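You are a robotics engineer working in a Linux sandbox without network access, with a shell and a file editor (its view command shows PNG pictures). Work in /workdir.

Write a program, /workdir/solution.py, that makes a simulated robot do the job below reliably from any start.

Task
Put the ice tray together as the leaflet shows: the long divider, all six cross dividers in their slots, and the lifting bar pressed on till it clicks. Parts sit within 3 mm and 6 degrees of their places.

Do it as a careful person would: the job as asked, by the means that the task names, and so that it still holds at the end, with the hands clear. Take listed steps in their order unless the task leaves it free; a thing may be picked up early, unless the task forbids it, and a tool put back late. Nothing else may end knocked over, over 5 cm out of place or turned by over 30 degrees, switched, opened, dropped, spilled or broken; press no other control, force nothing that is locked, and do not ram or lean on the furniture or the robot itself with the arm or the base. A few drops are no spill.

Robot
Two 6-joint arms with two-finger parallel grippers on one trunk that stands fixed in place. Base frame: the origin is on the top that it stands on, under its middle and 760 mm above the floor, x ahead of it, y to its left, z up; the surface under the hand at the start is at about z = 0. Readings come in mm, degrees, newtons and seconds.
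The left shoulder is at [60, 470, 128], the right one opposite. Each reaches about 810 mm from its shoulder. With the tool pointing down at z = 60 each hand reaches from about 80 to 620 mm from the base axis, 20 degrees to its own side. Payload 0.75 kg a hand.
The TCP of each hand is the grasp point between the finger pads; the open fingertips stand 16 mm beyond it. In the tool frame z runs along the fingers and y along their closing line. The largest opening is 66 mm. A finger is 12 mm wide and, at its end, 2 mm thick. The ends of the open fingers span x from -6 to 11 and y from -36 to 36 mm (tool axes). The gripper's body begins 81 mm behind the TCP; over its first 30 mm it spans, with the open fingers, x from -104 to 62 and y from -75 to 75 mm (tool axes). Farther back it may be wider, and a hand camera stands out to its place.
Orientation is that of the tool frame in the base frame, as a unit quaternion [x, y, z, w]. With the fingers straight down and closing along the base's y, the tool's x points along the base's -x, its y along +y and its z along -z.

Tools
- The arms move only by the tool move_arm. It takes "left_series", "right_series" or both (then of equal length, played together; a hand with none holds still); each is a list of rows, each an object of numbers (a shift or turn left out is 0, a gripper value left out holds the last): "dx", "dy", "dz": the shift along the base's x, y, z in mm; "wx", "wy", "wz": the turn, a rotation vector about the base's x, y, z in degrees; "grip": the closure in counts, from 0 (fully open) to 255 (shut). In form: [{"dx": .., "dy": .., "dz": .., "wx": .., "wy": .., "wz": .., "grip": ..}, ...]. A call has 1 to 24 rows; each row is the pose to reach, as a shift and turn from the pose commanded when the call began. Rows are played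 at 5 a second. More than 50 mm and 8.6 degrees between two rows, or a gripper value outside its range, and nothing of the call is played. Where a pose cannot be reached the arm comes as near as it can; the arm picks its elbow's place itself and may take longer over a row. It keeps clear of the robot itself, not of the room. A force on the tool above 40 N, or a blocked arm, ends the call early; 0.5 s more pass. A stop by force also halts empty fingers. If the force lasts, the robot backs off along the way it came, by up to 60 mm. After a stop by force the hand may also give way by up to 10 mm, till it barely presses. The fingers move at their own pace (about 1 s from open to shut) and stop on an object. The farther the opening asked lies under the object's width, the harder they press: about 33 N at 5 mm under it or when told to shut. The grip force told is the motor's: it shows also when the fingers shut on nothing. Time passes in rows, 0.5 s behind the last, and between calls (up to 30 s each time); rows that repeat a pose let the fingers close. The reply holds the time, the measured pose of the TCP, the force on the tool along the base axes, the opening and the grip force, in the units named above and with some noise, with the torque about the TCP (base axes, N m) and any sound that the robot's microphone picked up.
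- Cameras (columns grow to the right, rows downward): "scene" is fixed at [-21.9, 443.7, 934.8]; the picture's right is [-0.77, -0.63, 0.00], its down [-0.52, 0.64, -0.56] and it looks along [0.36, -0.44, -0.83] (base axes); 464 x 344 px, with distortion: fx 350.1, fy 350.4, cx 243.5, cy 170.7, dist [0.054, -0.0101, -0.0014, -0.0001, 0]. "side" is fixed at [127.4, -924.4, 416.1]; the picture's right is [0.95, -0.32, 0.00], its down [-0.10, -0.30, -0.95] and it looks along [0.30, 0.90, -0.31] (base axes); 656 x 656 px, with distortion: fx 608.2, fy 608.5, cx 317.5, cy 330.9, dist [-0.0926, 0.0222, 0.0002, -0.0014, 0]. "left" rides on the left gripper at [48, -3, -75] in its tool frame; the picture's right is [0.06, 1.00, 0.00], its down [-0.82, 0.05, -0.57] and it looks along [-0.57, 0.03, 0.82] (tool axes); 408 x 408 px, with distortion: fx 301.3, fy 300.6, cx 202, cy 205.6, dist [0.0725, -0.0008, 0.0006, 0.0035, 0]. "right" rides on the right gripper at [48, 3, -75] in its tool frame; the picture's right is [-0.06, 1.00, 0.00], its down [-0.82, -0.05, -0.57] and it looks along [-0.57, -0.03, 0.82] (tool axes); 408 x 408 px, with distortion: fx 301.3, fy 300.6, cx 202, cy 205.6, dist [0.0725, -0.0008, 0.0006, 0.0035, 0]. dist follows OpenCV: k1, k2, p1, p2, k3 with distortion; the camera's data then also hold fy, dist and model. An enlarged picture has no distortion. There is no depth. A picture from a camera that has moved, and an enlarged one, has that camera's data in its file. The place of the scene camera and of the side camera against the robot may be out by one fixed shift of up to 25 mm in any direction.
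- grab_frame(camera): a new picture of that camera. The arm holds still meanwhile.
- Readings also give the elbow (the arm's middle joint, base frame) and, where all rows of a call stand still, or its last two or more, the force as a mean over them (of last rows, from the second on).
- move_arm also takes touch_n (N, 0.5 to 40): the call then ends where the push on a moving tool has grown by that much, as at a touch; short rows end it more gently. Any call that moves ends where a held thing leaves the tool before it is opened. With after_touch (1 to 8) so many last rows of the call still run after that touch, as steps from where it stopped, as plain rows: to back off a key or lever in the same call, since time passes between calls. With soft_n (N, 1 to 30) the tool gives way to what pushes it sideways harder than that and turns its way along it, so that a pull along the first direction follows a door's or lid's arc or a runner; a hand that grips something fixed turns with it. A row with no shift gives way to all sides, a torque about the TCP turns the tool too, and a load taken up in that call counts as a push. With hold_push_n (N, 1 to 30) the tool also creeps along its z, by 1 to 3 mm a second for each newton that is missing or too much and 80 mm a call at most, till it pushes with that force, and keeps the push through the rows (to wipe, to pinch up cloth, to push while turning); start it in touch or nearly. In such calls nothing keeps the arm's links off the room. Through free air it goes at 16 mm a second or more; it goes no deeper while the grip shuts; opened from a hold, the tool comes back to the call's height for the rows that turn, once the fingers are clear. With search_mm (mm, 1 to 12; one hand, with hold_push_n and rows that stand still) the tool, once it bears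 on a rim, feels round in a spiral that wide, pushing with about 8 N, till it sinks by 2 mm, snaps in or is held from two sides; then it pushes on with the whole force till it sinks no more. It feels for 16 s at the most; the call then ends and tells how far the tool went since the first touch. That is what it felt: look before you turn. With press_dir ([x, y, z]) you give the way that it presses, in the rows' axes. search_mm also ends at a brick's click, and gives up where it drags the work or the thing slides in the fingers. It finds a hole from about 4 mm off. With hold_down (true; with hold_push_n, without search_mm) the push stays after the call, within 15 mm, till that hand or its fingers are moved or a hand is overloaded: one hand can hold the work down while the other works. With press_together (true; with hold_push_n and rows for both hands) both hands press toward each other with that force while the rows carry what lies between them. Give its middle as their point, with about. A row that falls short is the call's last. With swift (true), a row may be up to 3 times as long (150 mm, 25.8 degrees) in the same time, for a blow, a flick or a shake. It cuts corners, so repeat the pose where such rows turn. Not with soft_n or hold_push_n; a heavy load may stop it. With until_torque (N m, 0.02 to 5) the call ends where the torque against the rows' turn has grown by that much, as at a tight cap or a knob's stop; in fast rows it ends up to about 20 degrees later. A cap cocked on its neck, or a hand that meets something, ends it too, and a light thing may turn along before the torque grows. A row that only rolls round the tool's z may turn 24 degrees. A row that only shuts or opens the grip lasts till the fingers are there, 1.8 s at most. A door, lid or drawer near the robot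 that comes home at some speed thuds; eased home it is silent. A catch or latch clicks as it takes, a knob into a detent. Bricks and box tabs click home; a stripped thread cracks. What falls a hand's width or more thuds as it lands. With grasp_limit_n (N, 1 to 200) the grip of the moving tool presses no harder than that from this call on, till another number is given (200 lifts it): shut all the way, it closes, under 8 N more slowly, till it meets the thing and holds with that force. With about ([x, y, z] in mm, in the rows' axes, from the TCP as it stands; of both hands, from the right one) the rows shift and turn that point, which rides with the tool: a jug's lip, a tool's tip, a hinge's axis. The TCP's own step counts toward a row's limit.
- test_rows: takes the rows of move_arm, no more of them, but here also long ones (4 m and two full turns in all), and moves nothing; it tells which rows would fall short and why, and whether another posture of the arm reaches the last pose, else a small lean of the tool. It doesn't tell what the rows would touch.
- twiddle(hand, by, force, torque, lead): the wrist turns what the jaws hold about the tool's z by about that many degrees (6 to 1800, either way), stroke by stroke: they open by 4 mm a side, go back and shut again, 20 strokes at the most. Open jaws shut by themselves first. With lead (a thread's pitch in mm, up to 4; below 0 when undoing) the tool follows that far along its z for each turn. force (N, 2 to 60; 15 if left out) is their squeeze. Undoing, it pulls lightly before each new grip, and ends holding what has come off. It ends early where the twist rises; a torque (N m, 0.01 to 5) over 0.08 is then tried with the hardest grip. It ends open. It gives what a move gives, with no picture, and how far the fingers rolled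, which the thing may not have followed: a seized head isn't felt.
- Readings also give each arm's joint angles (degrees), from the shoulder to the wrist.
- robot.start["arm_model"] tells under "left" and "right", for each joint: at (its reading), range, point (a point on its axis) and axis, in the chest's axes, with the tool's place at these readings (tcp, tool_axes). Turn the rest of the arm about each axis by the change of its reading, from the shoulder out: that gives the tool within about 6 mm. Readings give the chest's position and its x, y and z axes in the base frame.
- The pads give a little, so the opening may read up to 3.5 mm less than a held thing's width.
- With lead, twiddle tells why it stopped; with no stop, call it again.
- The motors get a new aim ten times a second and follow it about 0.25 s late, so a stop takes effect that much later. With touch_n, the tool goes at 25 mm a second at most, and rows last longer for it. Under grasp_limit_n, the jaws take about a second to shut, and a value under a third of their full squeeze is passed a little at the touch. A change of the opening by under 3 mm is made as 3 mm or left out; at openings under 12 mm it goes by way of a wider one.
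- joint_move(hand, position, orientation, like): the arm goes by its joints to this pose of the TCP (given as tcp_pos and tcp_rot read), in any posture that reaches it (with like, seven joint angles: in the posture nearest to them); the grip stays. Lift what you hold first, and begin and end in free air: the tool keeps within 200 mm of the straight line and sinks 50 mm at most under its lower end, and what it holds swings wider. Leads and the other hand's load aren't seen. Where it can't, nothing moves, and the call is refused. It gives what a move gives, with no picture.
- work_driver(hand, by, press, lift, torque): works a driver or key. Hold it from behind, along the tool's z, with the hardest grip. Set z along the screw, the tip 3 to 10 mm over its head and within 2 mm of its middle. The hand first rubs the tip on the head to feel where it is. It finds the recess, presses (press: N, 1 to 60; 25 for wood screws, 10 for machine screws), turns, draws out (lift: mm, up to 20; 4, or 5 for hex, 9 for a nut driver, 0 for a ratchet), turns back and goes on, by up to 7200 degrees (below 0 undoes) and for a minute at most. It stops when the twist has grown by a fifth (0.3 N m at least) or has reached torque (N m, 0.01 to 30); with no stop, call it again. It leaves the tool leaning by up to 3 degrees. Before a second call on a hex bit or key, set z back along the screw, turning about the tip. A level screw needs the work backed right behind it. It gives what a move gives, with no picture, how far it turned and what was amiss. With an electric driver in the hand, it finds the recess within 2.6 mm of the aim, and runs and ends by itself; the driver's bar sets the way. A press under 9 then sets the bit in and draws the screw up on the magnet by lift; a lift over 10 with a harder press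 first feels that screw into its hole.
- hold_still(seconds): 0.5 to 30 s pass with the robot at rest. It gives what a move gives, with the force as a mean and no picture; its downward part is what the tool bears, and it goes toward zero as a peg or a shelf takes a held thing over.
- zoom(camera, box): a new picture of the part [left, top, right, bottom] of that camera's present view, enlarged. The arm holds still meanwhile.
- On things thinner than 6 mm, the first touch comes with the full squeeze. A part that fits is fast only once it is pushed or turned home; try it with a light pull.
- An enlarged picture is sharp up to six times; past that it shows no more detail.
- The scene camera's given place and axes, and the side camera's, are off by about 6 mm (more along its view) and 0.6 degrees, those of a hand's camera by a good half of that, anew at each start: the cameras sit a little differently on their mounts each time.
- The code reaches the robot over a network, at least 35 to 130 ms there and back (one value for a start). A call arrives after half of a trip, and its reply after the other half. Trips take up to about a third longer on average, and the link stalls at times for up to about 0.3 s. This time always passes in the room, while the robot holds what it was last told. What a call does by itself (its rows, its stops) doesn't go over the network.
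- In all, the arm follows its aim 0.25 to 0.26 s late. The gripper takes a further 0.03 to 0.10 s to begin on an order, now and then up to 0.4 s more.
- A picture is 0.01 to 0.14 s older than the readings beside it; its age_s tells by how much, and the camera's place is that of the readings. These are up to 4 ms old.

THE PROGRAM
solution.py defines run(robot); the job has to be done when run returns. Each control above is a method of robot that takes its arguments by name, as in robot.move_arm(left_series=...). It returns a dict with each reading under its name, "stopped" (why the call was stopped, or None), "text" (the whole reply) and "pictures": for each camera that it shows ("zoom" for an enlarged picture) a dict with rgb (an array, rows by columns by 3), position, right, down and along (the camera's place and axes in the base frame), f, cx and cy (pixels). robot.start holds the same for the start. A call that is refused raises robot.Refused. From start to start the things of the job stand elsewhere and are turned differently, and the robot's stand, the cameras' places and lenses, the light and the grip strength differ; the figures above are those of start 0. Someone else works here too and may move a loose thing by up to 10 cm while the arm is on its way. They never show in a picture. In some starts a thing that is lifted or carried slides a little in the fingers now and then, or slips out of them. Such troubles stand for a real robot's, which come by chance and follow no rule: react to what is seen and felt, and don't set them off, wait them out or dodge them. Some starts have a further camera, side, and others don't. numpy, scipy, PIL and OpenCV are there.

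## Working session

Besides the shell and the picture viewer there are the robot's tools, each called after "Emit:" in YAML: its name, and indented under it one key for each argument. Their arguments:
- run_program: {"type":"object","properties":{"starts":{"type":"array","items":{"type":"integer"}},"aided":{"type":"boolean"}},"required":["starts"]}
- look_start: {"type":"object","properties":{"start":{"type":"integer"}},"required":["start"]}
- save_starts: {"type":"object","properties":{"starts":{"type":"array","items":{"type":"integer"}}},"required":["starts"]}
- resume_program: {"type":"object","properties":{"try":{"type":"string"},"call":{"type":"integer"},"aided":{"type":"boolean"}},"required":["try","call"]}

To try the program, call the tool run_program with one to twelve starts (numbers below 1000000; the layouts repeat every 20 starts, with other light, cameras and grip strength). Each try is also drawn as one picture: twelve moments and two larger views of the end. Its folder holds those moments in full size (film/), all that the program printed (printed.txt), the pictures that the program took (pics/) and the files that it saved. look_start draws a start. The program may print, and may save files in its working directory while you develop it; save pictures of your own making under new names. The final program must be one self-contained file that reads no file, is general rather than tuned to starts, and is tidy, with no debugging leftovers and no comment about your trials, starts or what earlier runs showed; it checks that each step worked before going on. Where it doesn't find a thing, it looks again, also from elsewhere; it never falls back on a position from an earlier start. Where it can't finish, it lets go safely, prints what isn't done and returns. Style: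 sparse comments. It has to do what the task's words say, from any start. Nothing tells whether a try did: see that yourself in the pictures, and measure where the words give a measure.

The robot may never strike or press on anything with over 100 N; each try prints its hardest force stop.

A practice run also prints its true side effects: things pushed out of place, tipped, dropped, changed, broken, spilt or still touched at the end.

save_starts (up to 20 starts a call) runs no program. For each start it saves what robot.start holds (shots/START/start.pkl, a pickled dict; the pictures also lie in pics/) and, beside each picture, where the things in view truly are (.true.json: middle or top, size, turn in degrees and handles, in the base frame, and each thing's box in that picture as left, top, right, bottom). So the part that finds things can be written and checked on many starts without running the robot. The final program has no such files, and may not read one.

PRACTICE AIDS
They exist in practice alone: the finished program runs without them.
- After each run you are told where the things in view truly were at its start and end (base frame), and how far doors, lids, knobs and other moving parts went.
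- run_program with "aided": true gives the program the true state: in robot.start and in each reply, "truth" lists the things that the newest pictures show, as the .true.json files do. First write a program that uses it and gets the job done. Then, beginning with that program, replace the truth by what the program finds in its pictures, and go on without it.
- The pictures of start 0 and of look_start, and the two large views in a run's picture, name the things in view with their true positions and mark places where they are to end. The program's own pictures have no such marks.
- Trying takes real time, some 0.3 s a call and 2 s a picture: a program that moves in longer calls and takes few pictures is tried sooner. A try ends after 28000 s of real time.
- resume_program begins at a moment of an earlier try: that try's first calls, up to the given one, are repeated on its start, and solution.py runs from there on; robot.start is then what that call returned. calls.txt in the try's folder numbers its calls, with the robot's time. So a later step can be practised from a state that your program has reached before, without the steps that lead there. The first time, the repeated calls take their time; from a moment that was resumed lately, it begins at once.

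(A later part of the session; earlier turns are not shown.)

```bash
cd /workdir && ls && wc -l src/*.py && cat build.py && cat src/g_job.py
```

```text
big.py
build.py
dev.py
exp
lay.py
lay2.py
m.py
mont.py
old
pics
runs
shots
solution.py
src
start0
t1.py
t10.py
t11.py
t12.py
t13.py
t2.py
t3.py
t4.py
t5.py
t6.py
t7.py
t8.py
t9.py
   80 src/a_geom.py
  179 src/b_shape.py
  311 src/c_vision.py
   79 src/d_belief.py
  251 src/e_arm.py
  333 src/f_scene.py
  523 src/g_job.py
  186 src/z_debug.py
 1942 total
import sys,glob
mode=sys.argv[1] if len(sys.argv)>1 else 'debug'
parts=[open(f).read().rstrip('\n')+'\n' for f in sorted(glob.glob('/workdir/src/[a-y]_*.py'))]
s='\n\n'.join(parts)
if mode!='final':
    s+="\nINJECT = %r"%(sys.argv[2] if len(sys.argv)>2 else None)+"\nPICS = %s\nTRACE = %r\n"%(mode=='debug',['survey','pick','insert','hand_over','press','find','locate','recover','set_down','slide_tray','release','review','withdraw','press_on_top'])+open('/workdir/src/z_debug.py').read()
else:
    s=''.join(l for l in s.splitlines(True) if not l.strip().startswith('log('))
open('/workdir/solution.py','w').write(s)
compile(s,'solution.py','exec'); print(len(s.splitlines()),'lines')
# ---------------------------------------------------------------- the job

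class Job(Scene):
    def __init__(self, robot):
        super().__init__(robot)
        self.troubles = Trouble, robot.Refused, np.linalg.LinAlgError
        self.tray_home, self.open_steps = None, list(self.parts)

    def stretch(self, poses):
        """For tray poses (x, y, yaw), how far from a shoulder its farthest slot lies."""
        axis = SLOTS[-1] * np.c_[np.cos(poses[:, 2] * RAD), np.sin(poses[:, 2] * RAD)]
        return np.max([norm(poses[:, :2] + k * axis - arm.tool.points[0, :2], axis=1)
                       for arm in self.arms for k in (1, -1)], axis=0)

    def room(self, start, goal):
        """Whether the tray can slide from start to goal without meeting anything."""
        ring = np.array(rectangle(-123, 123, -51, 51))
        rim = np.c_[np.linspace(ring, np.roll(ring, 1, 0), 12).reshape(-1, 2), np.zeros(48)]
        things = [t for t in self.obstacles(self.tray) if t.parent is None]
        gaps = []
        for p in np.linspace(start, goal, 9):
            points = apply(flat(*p), rim)
            gaps.append(min((np.abs(apply(inv(t.world()), points))[:, :2] - t.size[:2] / 2).max(1).min() for t in things))
        return min(gaps) > min(8, gaps[0] - 1) and gaps[-1] > 14

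    def tray_now(self):
        return np.array([*self.tray.T[:2, 3], heading(self.tray.T[:3, 0])])

    def move_tray(self, wish, stretch=np.inf):
        """Slides the tray as near to wish as the room and this limit on the stretch allow."""
        now = self.tray_now()
        moves = np.mgrid[-200:201:10, -200:201:10, -90:91:6].reshape(3, -1).T
        goals = wish + moves[np.argsort(norm(moves * [1, 1, 1.3], axis=1))]
        for goal in goals[(self.stretch(goals) < stretch) & (goals[:, 0] > 235)]:
            if self.room(now, goal):
                return self.slide_tray(flat(*goal))
        print("There is no room to move the tray.")

    def tray_in_reach(self):
        return self.stretch(self.tray_now()[None])[0] < 562

    def bring_tray(self):
        """Sees to it that both hands reach all slots with the fingers upright."""
        if not self.tray_in_reach():
            self.tray_home = self.tray_now() if self.tray_home is None else self.tray_home
            self.move_tray(self.tray_now(), 548)

    def return_tray(self):
        if self.tray_home is not None and not self.open_steps:
            self.check_tray(self.left)
            way = self.tray_home - self.tray_now()
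            way[2] = wrap(way[2], 180)
            if norm(way * [1, 1, 1.7]) > 25:
                self.move_tray(self.tray_now() + way)

    def approach_tray(self, arm, T):
        """Brings an empty hand to this pose in the tray's frame and looks with both cameras."""
        arm.settle(self.tray.world() @ T)
        if not any([self.see(view, self.tray) for view in (self.other(arm).look(self.tray_outline()), arm.look())]):
            raise Trouble("the tray is not where it was")

    def slide_tray(self, goal):
        """Takes the tray by its wall and slides it over the table."""
        start, options = self.tray.world(), []
        for arm, side, turn in itertools.product(self.arms, *[(np.eye(4), TURNED)] * 2):
            G = side @ flat(0, 49.5, 0) @ turn @ pose((PAD, 0, 39), DOWN)
            ends = [arm.tool.reach(raised(T @ G, 60)) for T in (start, goal)]
            if all(q is not None for q in ends) and abs(ends[0][5] - ends[1][5]) < 150 and not self.held(arm):
                options.append((max(abs(q[5]) / 10 - q[2] for q in ends), arm, G))
        if not options:
            raise Trouble("the tray is out of reach")
        _, arm, G = min(options, key=lambda o: o[0])
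        watcher = self.other(arm)
        self.watch_from(watcher)
        arm.open(24)
        arm.go(raised(start @ G, 100))
        arm.feel()
        for height in (55, 26):
            self.approach_tray(arm, raised(G, height))
        arm.settle(raised(self.tray.world() @ G, 20))
        arm.go(self.tray.world() @ G, 60)
        arm.shut(3)
        held = inv(arm.tool.T) @ self.tray.world()
        arm.go(goal @ G, 70, free=False)
        behind = (goal @ G - arm.tool.T)[:3, 3] * [1, 1, 0]
        log("behind", behind, arm.force)
        arm.go(pose(behind.clip(-20, 20)) @ goal @ G, 70, free=False)
        T = arm.tool.T @ held
        self.tray.T = flat(T[0, 3], T[1, 3], heading(T[:3, 0]))
        self.belief.reset(self.tray, [4, 4, 0.3, 0.05, 0.05, 3])
        arm.open(24)
        arm.go(raised(arm.tool.T, 100), 100, free=False)
        self.see(arm.look(), self.tray)
        self.check_tray(watcher)

    def meeting(self, giver, part, grasp):
        """Where a part held by its edges can be passed on: its pose and the other hand's grasp."""
        sign = 1 if giver is self.right else -1
        taken = min(part.face_grasps(), key=lambda g: g.T[0, 0] * grasp.T[0, 3])
        up, across = unit(np.array([0, sign, 1])), unit(np.array([0, sign, -1])) * grasp.T[1, 2]
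        for x, y in itertools.product((280, 240, 320), (0, -50, -100)):
            T = pose((x, y * sign, 160), np.array([np.cross(across, up), across, up]).T)
            if all(arm.tool.reach(back(T @ g.T, d)) is not None
                   for arm, g in ((giver, grasp), (self.other(giver), taken)) for d in (0, 110)):
                return T, taken
        return None

    def choose(self, part):
        """The hand and the grasp that take the part with most room to spare."""
        options = []
        for grasp in part.grasps():
            tool = self.reach_for(part, grasp)
            lean = np.degrees(np.arccos(-tool[2, 2].clip(-1, 1)))
            room = self.leeway(part, hull(tool, grasp.width, grasp.opening)) if lean < 50 else -np.inf
            for arm in self.arms if room > -3 else ():
                ends = [arm.tool.reach(back(tool, d)) for d in (0, 90)]
                if all(q is not None for q in ends) and (not grasp.by_edges or self.meeting(arm, part, grasp)):
                    # a tightly folded arm is stiff, a stretched one soft and unsure
                    posture = max(ends[0][2] - 125, 0) / 3 + max(90 - ends[0][2], 0) / 30 + abs(ends[0][5]) / 200
                    repeats = sum(a is arm and np.allclose(g.T, grasp.T) for a, g in part.tried)
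                    options.append((grasp.cost - 4 * min(room, 2.5) + lean / 20 + posture + 0.8 * repeats, arm, grasp))
        if not options:
            raise Trouble(f"the {part.name} is out of reach")
        log("grasp", *[(round(float(o[0]), 1), o[1].side, o[2].cost, bool(o[2].upside_down), o[2].T[:3, 3]) for o in sorted(options, key=lambda o: o[0])[:3]])
        return min(options, key=lambda o: o[0])[1:]

    def reach_for(self, part, grasp):
        """The tool's pose for this grasp; a part that leans in a slot would jam, so it is taken upright."""
        T = part.world() @ grasp.T @ pose(Z * TIP)
        if part.world()[2, 2] > np.cos(10 * RAD):
            T[:3, :3] = rot(Z * heading(part.world()[:3, 0])) @ grasp.T[:3, :3]
        return back(T, TIP)

    def see_part(self, arm, part):
        """Updates a part that is about to be taken from the hand's own picture."""
        view, stand = arm.look(), part.parent if part.parent in self.fixtures else None
        seen = stand and self.see(view, stand)
        if stand and stand.lost:
            raise Trouble(f"the {stand.name} is not where it was")
        if part.parent is None:
            self.see_nearest(view, part.middle())
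        # seen edge-on, a loose divider tells little of its distance
        edge_on = abs(unit(view.eye() - part.middle()) @ part.world()[:3, 1]) < 0.15 and part is not self.bar
        vague = np.array([5, 0, 15, 0, 5, 0]) * (edge_on and not stand)
        if not self.belief.measure(view, part, slack=np.array([4, 3, 3, 5, 4, 2]), vague=vague) and not seen:
            raise Trouble(f"the {part.name} is not where it was")

    def take(self, arm, part, grasp):
        """Closes in on the part along the fingers and grips it."""
        wide = min(66, grasp.width + 33)  # wide-open fingers leave the camera a better view
        roomy = self.leeway(part, hull(back(self.reach_for(part, grasp), grasp.depth + 6), wide)) > 6
        arm.open(wide if roomy else grasp.opening)
        arm.go(back(self.reach_for(part, grasp), 90))
        arm.feel()
        self.see_part(arm, part)
        for distance in (grasp.depth + 14, grasp.depth + 6):
            arm.settle(back(self.reach_for(part, grasp), distance))
            self.see_part(arm, part)
        arm.open(grasp.opening)
        arm.settle(back(self.reach_for(part, grasp), grasp.depth + 3))
        arm.go(self.reach_for(part, grasp), 60)
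        log("at grasp", untwist(inv(part.world() @ grasp.T) @ arm.tool.T))
        arm.shut(grasp.width)
        offset = untwist(grasp.T @ inv(arm.tool.T) @ part.world())
        part.parent, part.T, part.grasp = arm.tool, inv(grasp.T) @ twist(offset * grasp.free), grasp
        self.belief.reset(part, 0.35 + grasp.free * [1.2, 1.2, 1.2, 0, 0.7, 0.7] + np.r_[0, 0, 0, 3, 0, 0] * grasp.by_edges)

    def see_held(self, part, *views):
        """Updates a part in a hand, where it may have slid."""
        self.belief.doubt(part, 0.12 + part.grasp.free * [1.5, 1.5, 2.5, 0, 1.5, 1.5])
        seen, slack = False, 1 + part.grasp.free * [6, 6, 8, 0, 10, 10]
        for view in views:
            seen |= self.belief.measure(view, part, slack=None if seen else slack)
        return seen

    def holder(self, part):
        return next((arm for arm in self.arms if part.parent is arm.tool), None)

    def pick(self, part):
        if part.parent in self.fixtures:
            self.belief.reset(part, [1.5, 0.4, 0.2, 3, 0.1, 0.3])
        arm, grasp = self.choose(part)
        part.tried.append((arm, grasp))
        self.watch_from(self.other(arm))
        self.take(arm, part, grasp)

    def draw_out(self, part):
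        """Raises a part off its seat; circling keeps it from taking others out of the tray with it."""
        arm = self.holder(part)
        if self.tray.covers(part.middle()):
            arm.wiggle(arm.tool.T, raised(arm.tool.T, 25), 1.2, 5)
        else:
            arm.go(raised(arm.tool.T, 25), 50, free=False)

    def lift(self, part):
        arm = self.holder(part)
        start, stands = arm.tool.T, [t for t in (self.rack, self.board) if t.covers(part.middle())]
        self.draw_out(part)
        arm.go(raised(arm.tool.T, 65), free=False)
        view = arm.look()
        self.see_held(part, view)
        log("in hand", untwist(part.grasp.T @ part.T))
        for stand in stands:
            if not self.see(view, stand) and self.hangs(stand, view, arm.tool.T @ inv(start)):
                arm.go(start, 50, free=False)
                self.let_go_of(part)
                raise Trouble(f"the {stand.name} came up with the {part.name}")

    def hangs(self, stand, view, motion):
        """Whether the picture shows the rack or the board moved along with the hand."""
        rest, stand.T = stand.T, motion @ stand.T
        quality = self.belief.match([view], stand, [stand], slack=np.array([3, 3, 6, 5, 8, 3]))[0]
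        stand.T = rest
        return quality > 0.55

    def let_go_of(self, part):
        arm = self.holder(part)
        self.lose(part)
        arm.open(part.grasp.opening + 6)
        arm.retreat(back(arm.tool.T, 110))

    def hand_over(self, part):
        """Passes a part that is held by its edges to the other hand, which takes it by its faces."""
        giver, grasp = self.holder(part), part.grasp
        T, taken = self.meeting(giver, part, grasp)
        self.watch_from(self.other(giver))
        giver.go(T @ inv(part.T), 120)
        self.see_held(part, giver.look())
        log("in hand", untwist(part.grasp.T @ part.T))
        self.take(self.other(giver), part, taken)
        giver.open(grasp.opening)
        giver.go(back(giver.tool.T, 90), 80, free=False)
        self.watch_from(giver)
        self.see_held(part, self.holder(part).look())
        log("in hand", untwist(part.grasp.T @ part.T))

    def aim(self, part, height):
        """The tool's pose that holds the part this high over its place."""
        return raised(self.tray.world() @ part.place, height) @ inv(part.T)

    def error(self, part):
        """How far the part is from its place, which it may take either way round."""
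        return min((untwist(inv(self.tray.world() @ part.place @ turn) @ part.world()) for turn in (np.eye(4), TURNED)),
                   key=lambda error: norm(error[3:]))

    def in_place(self, part, height=0.0):
        error = self.error(part)
        return norm(error[:2]) < 2.8 and abs(error[2]) < 2.5 + height and norm(error[3:]) < 4

    def watch(self, part):
        """Both cameras look at the tray and the part in the hand; gives how far it is from its place."""
        arm = self.holder(part)
        views = self.other(arm).look(np.vstack([self.tray_outline(), part.outline()])), arm.look()
        if not any([self.see(view, self.tray) for view in views]):
            raise Trouble("the tray is not where it was")
        if not self.see_held(part, *views):
            raise Trouble(f"the {part.name} is not to be seen in the hand")
        log("error", self.error(part), untwist(part.grasp.T @ part.T))
        return self.error(part)

    def check_way_up(self, part):
        view, T = self.other(self.holder(part)).look(part.outline()), part.T
        quality = self.belief.match([view], part, [part])[0]
        part.T = T @ part.flip
        if quality < 0.75 and self.belief.match([view], part, [part], slack=2 * part.grasp.free)[0] > quality + 0.12:
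            part.grasp = part.inverted(part.grasp)
        else:
            part.T = T

    def well_held(self, part):
        """Whether the part is the right way up and the fingers will have room at its place."""
        grasp = part.grasp
        return not grasp.upside_down and self.leeway(part, hull(self.aim(part, -3), grasp.width, grasp.opening)) > 0

    def insert(self, part):
        """Carries the part over its slot and threads it in."""
        arm, entry, options = self.holder(part), part.entry, []
        for part.place in (part.place, part.place @ TURNED):
            q = arm.tool.reach(self.aim(part, 40))
            options += [] if q is None else [(abs(q[5] - arm.tool.q[5]) + abs(q[5]), part.place)]
        if not options:
            raise Trouble(f"the place of the {part.name} is out of reach")
        part.place = min(options, key=lambda o: o[0])[1]
        self.watch_from(self.other(arm))
        arm.go(self.aim(part, entry + 55))
        arm.feel()
        arm.settle(self.aim(part, entry + 22))
        self.watch(part)
        self.check_way_up(part)
        for _ in range(3):
            if not self.well_held(part):
                raise Trouble(f"the {part.name} sits badly in the hand")
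            arm.settle(self.aim(part, entry + 6), 0.8)
            error = self.watch(part)
            if norm(error[:2]) < 1.2 and norm(error[3:]) < 1:
                break
        for top, low in ((entry + 1, entry - 8), (9, 0)) if part is self.bar else ((entry + 1, entry - 14),):
            arm.wiggle(self.aim(part, top), self.aim(part, low), 1.5, (top - low) // 4 + 1)
            error = self.watch(part)
            if error[2] > low + 6.5 or norm(error[3:]) > 3:
                raise Trouble(f"the {part.name} caught on its way in")

    def push_home(self, part):
        arm = self.holder(part)
        if (part.world()[:3, 0] @ (self.tray.world() @ part.place)[:3, 0]) < 0:
            part.place = part.place @ TURNED
        for depth in (2, 6):
            arm.go(self.aim(part, -depth), 40, free=False)
            self.watch(part)
            if self.in_place(part):
                return
        raise Trouble(f"the {part.name} did not go home")

    def clicked(self):
        return any("snap" in arm.heard for arm in self.arms)

    def press(self, arm):
        """Leans on the bar, harder step by step, till it clicks."""
        rest, start = arm.command, arm.tool.T[2, 3]
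        for depth in range(10, 70, 5):
            if self.clicked() or arm.force[2] > 34 or start - arm.tool.T[2, 3] > 12:
                break
            arm.play([arm.tool.solve(raised(arm.tool.forward(rest), -depth), rest)] * 2)
            log("press", depth, arm.force, round(start - arm.tool.T[2, 3], 1), arm.heard)
        arm.play(np.linspace(arm.command, rest, 4)[1:])

    def press_on_top(self):
        """Presses the bar with both fingertips on its handle, where a grip would slide."""
        options = []
        for arm, yaw in itertools.product(self.arms, (90, -90)):
            G = self.bar.place @ flat(0, 0, yaw) @ pose((PAD, 0, self.bar.size[2] + TIP), DOWN)
            q = arm.tool.reach(raised(self.tray.world() @ G, 50))
            options += [] if q is None else [(abs(q[5]), arm, G)]
        if not options:
            raise Trouble("the lifting bar is out of reach")
        _, arm, G = min(options, key=lambda o: o[0])
        self.watch_from(self.other(arm))
        arm.open(36)
        arm.go(raised(self.tray.world() @ G, 50))
        arm.feel()
        for height in (25, 10):
            self.approach_tray(arm, raised(G, height))
        arm.settle(raised(self.tray.world() @ G, 7), 0.8)
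        arm.go(raised(self.tray.world() @ G, -1), 40, free=False)
        self.press(arm)
        arm.go(raised(arm.tool.T, 80), 80, free=False)
        if not self.clicked():
            raise Trouble("the lifting bar did not click")

    def release(self, part):
        arm = self.holder(part)
        arm.open(part.grasp.opening)
        part.parent, part.T = self.tray, part.place
        arm.go(raised(arm.tool.T, 30), 60, free=False)
        arm.go(raised(arm.tool.T, 60))
        if self.amiss([part], self.other(arm).look(self.tray_outline()), arm.look()):
            raise Trouble(f"the {part.name} is not in its place")

    def amiss(self, parts, *views):
        """Those of the parts in the tray that the pictures do not show in their places."""
        unseen = list(parts)
        for part in parts:
            self.belief.reset(part, [0.5, 0.5, 2, 1, 1, 0.3])
        for view in views:
            self.see(view, self.tray)
            for part in parts:
                if self.belief.measure(view, part) and part in unseen:
                    unseen.remove(part)
        log("seated", *[(part not in unseen, self.error(part)) for part in parts])
        return [part for part in parts if part in unseen or not self.in_place(part)]

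    def set_down(self, part):
        """Puts the part in the hand on a free spot of the table; one that is upside down is laid over."""
        arm, options = self.holder(part), []
        posture = pose(R=rot(X * 28 * part.grasp.upside_down) @ DOWN @ part.grasp.T[:3, :3].T)
        line = np.outer(np.linspace(-0.5, 0.5, 21), X * part.size[0]) + 5 * Z
        for x, y, yaw in itertools.product(range(160, 421, 20), range(-400, 301, 20), range(0, 360, 90)):
            points = apply(flat(x, y, yaw), line)
            room = min(clearance(points, self.obstacles(part)), 450 - points[:, 0].max(), points[:, 0].min() - 110)
            if room > 22:
                options.append((norm(points[10] - part.middle()) - 15 * min(room, part.size[2] + 15), flat(x, y, yaw)))
        for _, spot in sorted(options, key=lambda o: o[0]):
            tool = spot @ posture @ inv(part.T)
            tool = raised(tool, 1 - apply(tool @ inv(arm.tool.T), part.outline())[:, 2].min())
            if (all(arm.tool.reach(raised(tool, z)) is not None for z in (0, 90)) and self.apart(arm, tool)
                    and self.leeway(part, hull(tool, part.grasp.opening + 6)) > -3):
                arm.go(raised(tool, 90))
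                arm.go(tool, 60, free=False)
                return self.let_go_of(part)
        raise Trouble(f"there is no room to put the {part.name} down")

    def withdraw(self):
        """After trouble: empty hands open, and both hands draw back."""
        for arm in sorted(self.arms, key=lambda a: bool(self.held(a))):
            part = self.held(arm)
            if part and arm.gap < max(1.0, part.grasp.width - 4):
                self.lose(part)
                part = None
            if not part and arm.gap < 65:
                arm.open(arm.gap + 16)
            if part and arm.tool.T[2, 3] < 85:
                self.draw_out(part)
            low = arm.tool.T[2, 3] < 125
            if low or not (part or self.apart(arm, arm.tool.T)):
                arm.retreat(raised(arm.tool.T, 140 - arm.tool.T[2, 3]) if part else back(arm.tool.T, 90))
            arm.resume()
            if not part:
                self.watch_from(arm)

    def recover(self, part, regrip):
        """Takes stock again of the tray and of the part."""
        arm = self.holder(part)
        self.check_tray(self.other(arm) if arm else self.left)
        if arm and (regrip or not self.tray_in_reach() or not (part.grasp.by_edges or self.well_held(part))):
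            self.set_down(part)
        self.bring_tray()
        if not self.holder(part):
            part.lost, stand = True, self.rack if part in self.crosses else self.board
            try:
                self.find(stand, stand.middle())
            except Trouble as trouble:
                print(f"Going on: {trouble}.")

    def fit(self, part):
        """One go at putting the part into its place, from wherever it is now."""
        if part.lost:
            self.locate(part)
            if self.in_place(part) and (part is not self.bar or self.clicked()):
                part.attach(self.tray)
                return
        in_slot = not self.holder(part) and self.in_place(part, 8)
        if not self.holder(part):
            self.pick(part)
            if not in_slot:
                self.lift(part)
        if part.grasp.upside_down:
            raise Trouble(f"the {part.name} is upside down")
        if part.grasp.by_edges:
            self.hand_over(part)
        if not in_slot:
            for arm in self.arms:
                arm.heard = ""
            self.insert(part)
        self.push_home(part)
        if part is self.bar:
            self.press(self.holder(part))
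        self.release(part)
        if part is self.bar and not self.clicked():
            self.press_on_top()

    def persist(self, step, part=None, tries=4):
        for attempt in range(tries):
            try:
                if attempt:
                    self.withdraw()
                if attempt and part:
                    self.recover(part, attempt % 3 == 0)
                return step()
            except self.troubles as trouble:
                log("TROUBLE", trouble)
                if attempt == tries - 1:
                    raise
                print(f"Trying again: {trouble}.")

    def install(self, part):
        self.persist(lambda: self.fit(part), part, 10)
        self.open_steps.remove(part)

    def plan(self):
        """Gives each part its place; the cross dividers go in from one end."""
        self.long.place, self.bar.place = flat(0, 0, 0, FLOOR), flat(0, 0, 0, 32)
        crosses = sorted(self.crosses, key=lambda c: norm(c.middle() - self.tray.middle()))
        near = np.sign(self.tray.T[0, 0]) * np.sign(wrap(heading(self.tray.T[:3, 0]), 180)) * np.sign(self.rack.T[1, 3])
        for cross, x in zip(crosses, near * SLOTS):
            cross.place = flat(x, 0, 90, FLOOR)
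        self.open_steps = [self.long] + crosses + [self.bar]

    def review(self):
        """Looks the fitted parts over from both sides; any that is out of place is to be done again."""
        for arm in self.arms:
            self.check_tray(arm)
        fitted = self.load(self.tray)[1:]
        for part in self.amiss(fitted, *[arm.look(self.tray_outline()) for arm in self.arms])[::-1]:
            part.lost = True
            self.open_steps.insert(0, part)

    def prepare(self):
        self.survey()
        self.check_tray(self.left)
        self.bring_tray()
        self.plan()

    def assemble(self):
        self.persist(self.prepare)
        while len(self.open_steps) > 1:
            self.install(self.open_steps[0])
        self.bar.lost = True
        for _ in range(2):
            self.persist(self.review)
            for part in list(self.open_steps):
                self.install(part)

    def let_go(self):
        self.withdraw()
        for part in filter(self.holder, self.parts):
            self.set_down(part)
        for arm in self.arms:
            self.watch_from(arm)


def run(robot):
    job = Job(robot)
    for aim, step in (("assemble the tray", job.assemble),
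                      ("put the tray back", lambda: job.persist(job.return_tray)),
                      ("clear the hands", lambda: job.persist(job.let_go))):
        try:
            step()
        except job.troubles as trouble:
            print(f"Could not {aim}: {trouble}.")
    if job.open_steps:
        print("Not done: " + ", ".join(part.name for part in job.open_steps) + ".")
    else:
        print("The ice tray is assembled.")
```

```bash
cd /workdir && cat src/f_scene.py && cat src/z_debug.py
```

```text
# ---------------------------------------------------------------- the things

TURNED = flat(0, 0, 180)
PAD = 3.2  # the middle of the finger pads lies this far along the tool's x
TIP = 16.0
WORK_AREA = np.array([(90, 470), (-480, 400)])  # in x and y


def corners(T, low, high):
    return apply(T, np.stack(np.meshgrid(*zip(low, high)), -1).reshape(-1, 3))


def back(T, distance):
    return T @ pose(-Z * distance)


def hull(tool, *gaps):
    """Points on the gripper's body and on its fingers at these openings."""
    points = [corners(tool, (-104, -75, -111), (62, 75, -81))]
    for z, gap in itertools.product((TIP - 3, 8, 0, -10, -25, -40), gaps):
        wide, thick = 5 + 0.225 * (TIP - z), 1.8 + 0.325 * (TIP - z)
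        across = np.outer([1, -1], [gap / 2, gap / 2 + thick]).ravel()
        points.append(apply(tool, list(itertools.product(PAD + np.linspace(-wide, wide, 5), across, [z]))))
    return np.vstack(points)


class Thing(Node):
    """Something on the table, with its size and the patch of colour that it shows from above."""

    def __init__(self, name, shape, size, colour, patch):
        super().__init__(shape=shape, name=name)
        self.size, self.colour, self.patch, self.lost = np.array(size, float), colour, patch, False

    def outline(self):
        return corners(self.world(), self.size * [-0.5, -0.5, 0], self.size * [0.5, 0.5, 1])

    def middle(self, T=None):
        return apply(self.world() if T is None else T, Z * self.size[2] / 2)

    def covers(self, point):
        return np.all(np.abs(apply(inv(self.world()), point))[:2] < self.size[:2] / 2)


class Part(Thing):
    """A piece to be fitted.

    It is carried by its faces, at x = hold with the fingertips at z = tip; lying flat, it is taken
    by its edges at one of the pairs (x, height) in edges. It meets the tray entry above its place.
    """

    def __init__(self, name, shape, size, colour, patch, hold, tip, edges, entry):
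        super().__init__(name, shape, size, colour, patch)
        self.hold, self.tip, self.edges, self.entry = hold, tip, edges, entry
        self.flip = pose(Z * edges[0][1], rot(X * 180))
        self.place, self.home, self.grasp, self.tried = np.eye(4), None, None, []

    def face_grasps(self, side=1, cost=0):
        G = pose((PAD - side * self.hold, 0, self.tip + TIP), DOWN)
        return [Grasp(turn @ G, self.size[1], self.size[2] - self.tip, cost) for turn in (np.eye(4), TURNED)]

    def inverted(self, grasp):
        return Grasp(self.flip @ grasp.T, grasp.width, grasp.depth, 10)

    def edge_grasps(self):
        half, grasps = self.size[1] / 2, []
        for rank, (x, height) in enumerate(self.edges):
            for a, b, c in itertools.product((1, -1), repeat=3):
                R = np.array([np.cross(b * Z, c * Y), b * Z, c * Y]).T
                tip = np.array([a * x, c * min(half, 3), height / 2])
                G = pose(tip - R @ (PAD, 0, TIP), R)
                grasps += [Grasp(G, height, half + min(half, 3), rank + cost, play) for cost, play in ((5, 13), (8, 7))]
        return grasps

    def grasps(self):
        upright = self.face_grasps()
        return upright + self.face_grasps(-1, 3) + self.edge_grasps() + list(map(self.inverted, upright))


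class Grasp:
    """The tool's pose in a part's frame, the width between the fingers and how deep they reach."""

    def __init__(self, T, width, depth, cost, play=13):
        self.T, self.width, self.depth, self.cost, self.opening = T, width, depth, cost, width + play
        self.upside_down, self.by_edges, closing = T[2, 2] > 0.5, abs(T[2, 1]) > 0.5, np.abs(T[:3, 1])
        self.free = np.r_[1 - closing, closing]  # the ways in which the part can slide between the pads


class Scene:
    """What stands on the table, and the ways of looking at it."""

    def __init__(self, robot):
        self.belief = Belief()
        self.arms = self.left, self.right = [Arm(robot, side, self.belief) for side in ("left", "right")]
        self.tray = Thing("tray", tray_shape(), (246, 102, 36), PALE, (243, 99, 34))
        self.rack = Thing("rack", rack_shape(), (240, 120, 22), WOOD, (240, 120, 10))
        self.board = Thing("board", board_shape(), (260, 120, 22), WOOD, (260, 120, 10))
        self.fixtures = [self.board, self.rack, self.tray]
        self.long = Part("long divider", long_shape(), (239, 3, 42), PALE, (239, 34, 10), 0, 17,
                         [(34, 34), (68, 34), (99, 34), (115, 42)], 32)
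        self.crosses = [Part(f"cross divider {k + 1}", cross_shape(), (95, 3, 47.7), BLUE, (95, 44, 15),
                             19.2, 25.7, [(33, 47.7)], 34) for k in range(6)]
        self.bar = Part("lifting bar", bar_shape(), (216, 12, 36), RED, (86, 20, 20), 0, 19,
                        [(34, 36), (58, 10), (78, 10), (100, 10)], 20)
        self.parts = [self.long] + self.crosses + [self.bar]
        self.long.parent, self.long.T = self.board, flat(0, 30, 0, 10)
        for cross, x in zip(self.crosses, RACK_SLOTS):
            cross.parent, cross.T = self.rack, flat(x, 0, 90, 10)
        for part in self.parts[:-1]:
            part.home = part.parent, part.T
        self.bar.depth_error = 5.0

    def other(self, arm):
        return self.left if arm is self.right else self.right

    def held(self, arm):
        return next((part for part in self.parts if part.parent is arm.tool), None)

    def load(self, thing):
        """A thing and the parts that stand in it."""
        return [thing] + [part for part in self.parts if part.parent is thing]

    def marks(self, thing):
        """What a thing is known by; parts in the rack or the board may lean, and are left out."""
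        return self.load(thing) if thing is self.tray else [thing]

    def obstacles(self, part):
        return [b for b in self.belief.scene if b is not part and isinstance(b, Thing)]

    def leeway(self, part, points):
        """How far these points keep from the table and from all things but this part."""
        return min(clearance(points, self.obstacles(part)), points[:, 2].min())

    def show(self, things, present=True):
        self.belief.scene = [b for b in self.belief.scene if b not in things] + things * present

    def lose(self, part):
        """Marks a part as to be looked for, near where it was last."""
        part.attach(None)
        part.lost = True
        self.show([part], False)

    def see(self, view, thing):
        """Updates the tray, the rack or the board from a picture."""
        before = thing.outline()
        self.belief.doubt(thing, [0.5, 0.5, 0, 0, 0, 0.2])
        seen = self.belief.measure(view, thing, self.marks(thing), np.array([10, 10, 0, 0, 0, 4]))
        # after a long shift, its row of slots may have been matched one off
        thing.lost |= norm(thing.outline() - before, axis=1).max() > 15
        return seen and not thing.lost

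    def see_nearest(self, view, point):
        """Ties a picture to the nearest known thing, which steadies the camera's pose."""
        known = [t for t in self.fixtures if t in self.belief.scene]
        return known and self.see(view, min(known, key=lambda t: norm(t.middle() - point)))

    def snapshot(self, arm, part, point):
        """A picture of where a part may lie, fixed in the room so that it stays good when the hand moves on."""
        view = arm.look()
        self.see_nearest(view, np.r_[point[:2], 0])
        view.camera = Node(view.camera.world())
        for finger in arm.fingers:
            view.blank(apply(finger.world(), finger.shape.points))
        if part is self.long:
            for k, (length, rim) in enumerate([(123, 49.6), (51, 121.8)] * 2):
                wall = corners(flat(0, 0, 90 * k), (-length, rim - 5, 0), (length, rim + 3, 38))
                view.blank(apply(self.tray.world(), wall))
        if part in self.crosses:  # the edges of the fitted parts would pass for its own
            for thing in self.load(self.tray):
                view.blank_edges(Sight(view, thing, self.obstacles(part), 2000))
        return view

    def overviews(self, first):
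        """Brings a free hand over the point first, from two sides, and then over the whole work area."""
        spots = sorted(([290, y] for y in (-300, -150, 0, 150, 300)), key=lambda p: norm(p - first[:2]))
        for point, azimuth in [(first, 0), (first, 40)] + [(spot, 0) for spot in spots]:
            arm, sign = (self.left, -1) if point[1] > 0 else (self.right, 1)
            arm, sign = (self.other(arm), -sign) if self.held(arm) else (arm, sign)
            for turn, slope in itertools.product((0, 35, 70), (20, 38)):
                place = arm.viewpoint((point[0], point[1], 0), 420, azimuth + turn * sign, slope, 20)
                if arm.tool.reach(place) is not None and self.apart(arm, place):
                    arm.go(place)
                    arm.open(66)
                    yield arm, point
                    break

    def apart(self, arm, place):
        return norm(back(place, 80)[:3, 3] - back(self.other(arm).tool.T, 80)[:3, 3]) > 250

    def area(self, point, reach=190):
        return np.clip(np.add.outer(point[:2], [-reach, reach]), WORK_AREA[:, :1], WORK_AREA[:, 1:]).ravel()

    def find(self, thing, first):
        """Looks for the tray, the rack or the board."""
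        belief, last, known = self.belief, thing.T, thing in self.belief.scene
        bodies, found = self.marks(thing) if known else self.load(thing), [(0.0, last)]
        for arm, point in self.overviews(first):
            view, hands = arm.look(), self.left.bodies + self.right.bodies
            for guess in view.rectangles(view.colours[thing.colour], thing.patch, self.area(point), hands):
                turns = sorted((guess, guess @ TURNED), key=lambda T: -T[:3, 0] @ last[:3, 0])
                for thing.T in turns if thing is self.board and not known else turns[:1]:
                    belief.reset(thing, [7, 7, 0.3, 0.05, 0.05, 3])
                    found.append(belief.match([view], thing, bodies, tries=2) + (thing.T,))
                quality, *best = max(found, key=lambda f: f[0])
                if quality > 0.72:
                    thing.T, thing.lost = best[2], False
                    belief.accept(*best[:2])
                    return self.show(self.load(thing))
            thing.T = last
        quality, T, *_ = max(found, key=lambda f: f[0])
        if quality < 0.55:
            raise Trouble(f"the {thing.name} is not to be seen")
        thing.T, thing.lost = flat(T[0, 3], T[1, 3], heading(T[:3, 0])), False
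        self.show(self.load(thing))

    def patches(self, view, part, point):
        """Where a part may lie, going by its colour; in a tray of the same colour, going by edges."""
        masks = [b for b in self.belief.scene if getattr(b, "colour", part.colour) == part.colour]
        masks += [self.bar] * (part is self.long and self.bar in self.belief.scene)
        searches = [(view.colours[part.colour], part.patch, self.area(point), masks)]
        if part is self.long and norm(self.tray.middle()[:2] - point[:2]) < 150:
            edges = np.float32(view.distances(part.colour).min(0) < 5)
            searches.insert(0, (edges, (*part.patch[:2], 25), self.area(self.tray.middle(), 60), []))
        return [raised(T, search[1][2]) for search in searches for T in view.rectangles(*search, 2)]

    def guesses(self, part):
        """Gives poses to try for a loose part, with their spread and the quality that will do."""
        first, patches = part.middle(), []
        slots = [holder.world() @ T for holder, T in [(self.tray, part.place)] + [part.home] * bool(part.home)]
        guesses = [([raised(T, z) for z in (0, 12, 26)], [4, 0.7, 4, 3, 5, 1], 0.6)
                   for T in slots if norm(T[:2, 3] - first[:2]) < 70]
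        for arm, point in self.overviews(first):
            view = self.snapshot(arm, part, point)
            for patch in self.patches(view, part, point):
                if all(norm(patch[:2, 3] - p[:2, 3]) > 15 or abs(patch[:2, 0] @ p[:2, 1]) > 0.17 for p in patches):
                    patches.append(patch)
                    poses = [patch @ pose(R=rot(X * roll)) @ pose(-Z * 0.55 * part.size[2])
                             for roll in (0, 70, -70, 110, -110)]
                    guesses.append((poses, [6, 7, 7, 10, 8, 3], 0.6 if part is self.bar else 0.75))
            while guesses:
                yield arm, view, *guesses.pop(0)

    def locate(self, part):
        """Looks for a loose part: in its holder, in its slot, or lying anywhere."""
        if part.home and not part.grasp:
            part.parent, part.T = part.home
        self.lose(part)
        found = [(0.0, part.T)]
        for arm, view, poses, sigma, enough in self.guesses(part):
            found.append(self.inspect(arm, part, poses, sigma, view))
            if found[-1][0] >= enough:
                break
        quality, T = max(found, key=lambda f: f[0])
        if quality < 0.45:
            raise Trouble(f"the {part.name} is not to be seen")
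        part.T, part.lost = T, False
        self.belief.reset(part, [2, 2, 2, 3, 1.5, 1])
        self.show([part])

    def inspect(self, arm, part, poses, sigma, overview):
        """Tries these poses of the part on two close pictures; gives the best quality and pose."""
        centre, places, views = part.middle(poses[0]), {}, [overview]
        for turn in range(0, 360, 15):
            place = arm.viewpoint(centre, 290, heading(poses[0][:3, 0]) + turn, 36, 24)
            q, inside = arm.tool.reach(place), np.all(back(place, 40)[:2, 3] < WORK_AREA[:, 1])
            if q is not None and abs(q[5]) < 135 and q[2] < 140 and inside and self.apart(arm, place):
                places[turn] = place
        askew = 50 if part is self.long else 25
        pair = max(itertools.combinations(places, 2), default=places,
                   key=lambda p: min(abs(wrap(p[0] - p[1])), 110) - sum(abs(abs(wrap(a, 180)) - askew) for a in p) / 2.5)
        for turn in pair:
            arm.go(places[turn])
            views.append(self.snapshot(arm, part, centre))
        return self.best_pose(part, poses, sigma, views)

    def rate(self, part, T, sigma, views):
        """Fits the part to the pictures from this pose; gives how likely the result is, and the result."""
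        last, part.T, scene, qualities = part.T, T, self.obstacles(part) + [part], []
        self.belief.reset(part, sigma)
        T = self.belief.match(views, part, [part], tries=2, scene=scene)[1]
        for view in views:  # each picture's place is a little off
            part.T = T
            qualities.append(Fit([view], part, [part], scene, np.diag([2.5] * 3 + [0.25] * 3)).refine((2, 1.5, 1, 0.7)))
        part.T = last
        rivals = [c for c in self.crosses if c is not part and part in self.crosses]
        twin = any(norm(c.middle() - part.middle(T)) < 8 for c in rivals)
        sunk = -self.leeway(part, apply(T, part.shape.points[::5]))
        return sum(qualities) / 3 - 0.45 * ramp(sunk, 2.5, 5) - twin, T

    def best_pose(self, part, poses, sigma, views):
        found = [self.rate(part, T, sigma, views) for T in poses]
        # a part looks much the same upside down, or shifted along its length
        for change in (part.flip, pose(X * part.size[0] / 7), pose(-X * part.size[0] / 7), part.flip):
            quality, T = max(found, key=lambda f: f[0])
            if 0.3 < quality < 0.93:
                found.append(self.rate(part, T @ change, [5, 2, 3, 5, 2, 2], views))
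        log("inspect", [round(float(f[0]), 2) for f in found], *[(T[:3, 3], T[:3, 2] * 10) for _, T in [max(found, key=lambda f: f[0])]])
        return max(found, key=lambda f: f[0])

    def tray_outline(self):
        return corners(self.tray.world(), (-130, -55, 0), (130, 55, 60))

    def watch_from(self, arm):
        """Sets a hand where its camera sees the tray askew, clear of the other hand."""
        T, sign = self.tray.world(), 1 if arm is self.right else -1
        azimuths = sorted(sign * np.arange(45, 101, 5),
                          key=lambda a: abs(a - 70 * sign) / 200 - abs(np.sin(2 * RAD * (a - heading(T[:3, 0])))))
        places = [arm.viewpoint(apply(T, (0, 0, 35)), 390, azimuth, 53, 21) for azimuth in azimuths]
        places = [place for place in places if arm.tool.reach(place) is not None]
        if not places:
            raise Trouble("there is no place to watch the tray from")
        if norm(untwist(inv(arm.tool.T) @ places[0])) > 35:
            arm.go(places[0])
        if arm.gap < 60 and not self.held(arm):
            arm.open(66)

    def check_tray(self, arm):
        """Makes sure where the tray stands."""
        self.watch_from(arm)
        if not self.see(arm.look(self.tray_outline()), self.tray):
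            self.watch_from(self.other(arm))
            self.find(self.tray, self.tray.middle())
            self.watch_from(arm)
            self.see(arm.look(self.tray_outline()), self.tray)

    def survey(self):
        for arm in self.arms:
            arm.resume()
            self.belief.measure(arm.look(), arm.jaws, arm.fingers)
        self.find(self.board, np.array([280, -310]))
        self.find(self.rack, np.array([280, 270]))
        self.find(self.tray, np.array([300, 0]))
        self.bar.T = self.board.world()
        self.locate(self.bar)


# ---------------------------------------------------------------- DEBUG
import time, pickle, traceback
np.set_printoptions(precision=1, suppress=True, linewidth=200)
_log = open("log.txt", "w")
_state = {"n": 0, "call": 0, "clock": 0, "truth": {}, "job": None}


def log(*a):
    print(f"[{_state['call']:3d} {_state['clock']:5.1f}]", *a, file=_log, flush=True)


def draw(view, bodies, scene):
    im = (255 * (view.rgb[..., ::-1] / 255.) ** 0.7).astype(np.uint8)
    k = 2
    im = cv2.resize(im, None, fx=k, fy=k, interpolation=cv2.INTER_CUBIC)
    for b in bodies:
        s = Sight(view, b, scene, 700)
        if len(s.P) < 1:
            continue
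        uv, _ = s.pixels()
        for p, o in zip(uv, s.borne_out() > 0.5):
            cv2.circle(im, tuple(((p + .5) * k - .5).round().astype(int)), 1, (0, 255, 0) if o else (255, 0, 255), -1)
    return im


_match = Belief.match
_dump = []
_vinit = View.__init__


def vinit(self, *a):
    _vinit(self, *a)
    self.call = _state["zoom"] = _state.get("zoom", -1) + 1


View.__init__ = vinit
for _n in ("tray", "long", "cross", "bar", "rack", "board", "finger", "palm"):
    def _wrap(f, n):
        def g(*a):
            shape = f(*a)
            shape.kind = (n, a)
            return shape
        return g
    globals()[_n + "_shape"] = _wrap(globals()[_n + "_shape"], _n)


def match(self, views, node, bodies, *a, **o):
    t = time.process_time()
    view = views[0]
    q, T, fit = _match(self, views, node, bodies, *a, **o)
    _state["n"] += 1
    scene = self.scene + [b for b in bodies if b not in self.scene]
    _dump.append(dict(n=_state["n"], call=view.call, camera=view.camera.world(), views=[(v.call, v.camera.world()) for v in views], node=node.world(), name=node.name, o={k: v for k, v in o.items() if k != "scene"}, q=q,
                      found=node.world() @ inv(node.T) @ T, spread=self.spread(node, view.camera),
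                      scene=[(b.shape.kind, b.world(), b.rides_on(node), b in bodies) for b in scene]))
    sig = np.sqrt(np.diag(self.spread(node, view.camera)))
    job = _state["job"]
    cam = "L" if view.camera is job.left.camera else "R" if view.camera is job.right.camera else "F"
    log(f"m{_state['n']:03d} {cam} {node.name or 'jaws':8.8s} {'W' if 'slack' in o else ''}q={q:.2f} d={untwist(inv(node.T) @ T)} s={sig} t={time.process_time() - t:.1f}")
    if PICS:
        old, node.T = node.T, T
        im = np.hstack([draw(v, bodies, self.scene + [b for b in bodies if b not in self.scene]) for v in views])
        node.T = old
        cv2.putText(im, f"m{_state['n']:03d} {cam} {node.name} {q:.2f}", (5, 25), 0, 0.8, (0, 255, 255), 2)
        cv2.imwrite(f"m{_state['n']:03d}.jpg", im, [cv2.IMWRITE_JPEG_QUALITY, 88])
    return q, T, fit


Belief.match = match


class Spy:
    def __init__(self, robot):
        self._r, self.start, self.Refused = robot, robot.start, robot.Refused

    def __getattr__(self, name):
        f = getattr(self._r, name)

        def call(**k):
            drop = _state.pop("drop", None) if name == "move_arm" else None
            if drop is not None:
                (key, rows), = k.items()
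                rows = rows[:max(1, int(round(drop * len(rows))))]
                rows = rows[:16] + [dict(rows[:16][-1], grip=g) for g in (255, 255, 190, 190, 190, 255, 255, 255)]
                if _state["wide"]:
                    rows = [dict(r, grip=140) if r.get("grip") == 190 else r for r in rows]
                r = dict(f(**{key: rows}), stopped="injected drop")
                log("INJECT drop at", np.array(r[key[:-7] + "_tcp_pos"]))
            else:
                r = f(**k)
            _state["call"] += 1
            _state["clock"] = r.get("clock", _state["clock"])
            for side in ("left", "right"):
                if name != "zoom" and norm(r[side + "_contact_force"]) > 17:
                    log("FORCE", side, np.array(r[side + "_contact_force"]), np.array(r[side + "_tcp_pos"]))
            if r.get("stopped"):
                log("STOPPED", name, r["stopped"])
            for line in r.get("text", "").split("\n"):
                if any(w in line.lower() for w in ("sound", "click", "thud", "heard")):
                    log("SOUND", line[:200])
            return r
        return call


_init = Job.__init__


def init(self, robot):
    _state["job"] = self
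    _init(self, robot)


Job.__init__ = init


def traced(cls, name):
    f = getattr(cls, name)

    def g(self, *a, **k):
        log(">", name, *[getattr(x, "name", None) or getattr(x, "side", "") for x in a])
        return f(self, *a, **k)
    setattr(cls, name, g)


for _n in TRACE:
    if hasattr(Job, _n):
        traced(Job, _n)
_insert, _pick = Job.insert, Job.pick


def insert(self, part):
    if _state["plan"].get(part.name, [None])[0] == "drop":
        self.watch_from(self.other(self.holder(part)))
        _state["drop"], _state["wide"] = _state["plan"].pop(part.name)[1], part is self.bar
    if _state["plan"].get(part.name, [None])[0] == "tray":
        shove(self.tray, _state["plan"].pop(part.name)[1])
    return _insert(self, part)


def shove(thing, move):
    log("INJECT shove", thing.name, move)
    thing.T = thing.T @ flat(*move) if INJECT == "alias" else pose((move[0], move[1], 0)) @ thing.T @ flat(0, 0, move[2])


def pick(self, part):
    if _state["plan"].get(part.name, [None])[0] == "source":
        shove(part.parent or part, _state["plan"].pop(part.name)[1])
    return _pick(self, part)


Job.insert, Job.pick = insert, pick
if INJECT == "top":
    _press = Job.press
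    Job.press = lambda self, arm: None if self.held(arm) else _press(self, arm)
_run = run


def run(robot):
    rng = np.random.default_rng(int(np.asarray(robot.start["pictures"]["scene"]["rgb"]).sum()))
    names = ["long divider", f"cross divider {rng.integers(1, 4)}", f"cross divider {rng.integers(4, 7)}", "lifting bar"]
    _state["plan"] = {}
    if INJECT == "drop":
        _state["plan"] = {n: ("drop", rng.uniform(0.1, 1)) for n in names}
    if INJECT == "shove":
        for n in names:
            a, r = rng.uniform(0, 6.28), rng.uniform(15, 100)
            _state["plan"][n] = (rng.choice(["tray", "source"]), np.array([r * np.cos(a), r * np.sin(a), rng.uniform(-15, 15)]))
    if INJECT == "alias":
        for n in names:
            where = rng.choice(["tray", "source"])
            _state["plan"][n] = (where, np.array([rng.choice([-2, -1, 1, 2]) * 36 + rng.normal(0, 4), rng.uniform(-40, 40), rng.uniform(-8, 8)]))
    log("plan", _state["plan"])
    try:
        _run(Spy(robot))
    except Exception:
        log(traceback.format_exc())
        print(traceback.format_exc()[-600:])
    job = _state["job"]
    for n in (job.tray, job.rack, job.board):
        log(n.name, n.world()[:3, 3], round(heading(n.world()[:3, 0]), 1))
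    for a in (job.left, job.right):
        log(a.side, "offsets", a.tool.offsets)
    log("cpu", time.process_time())
    pickle.dump(_dump, open("dump.pkl", "wb"))
```

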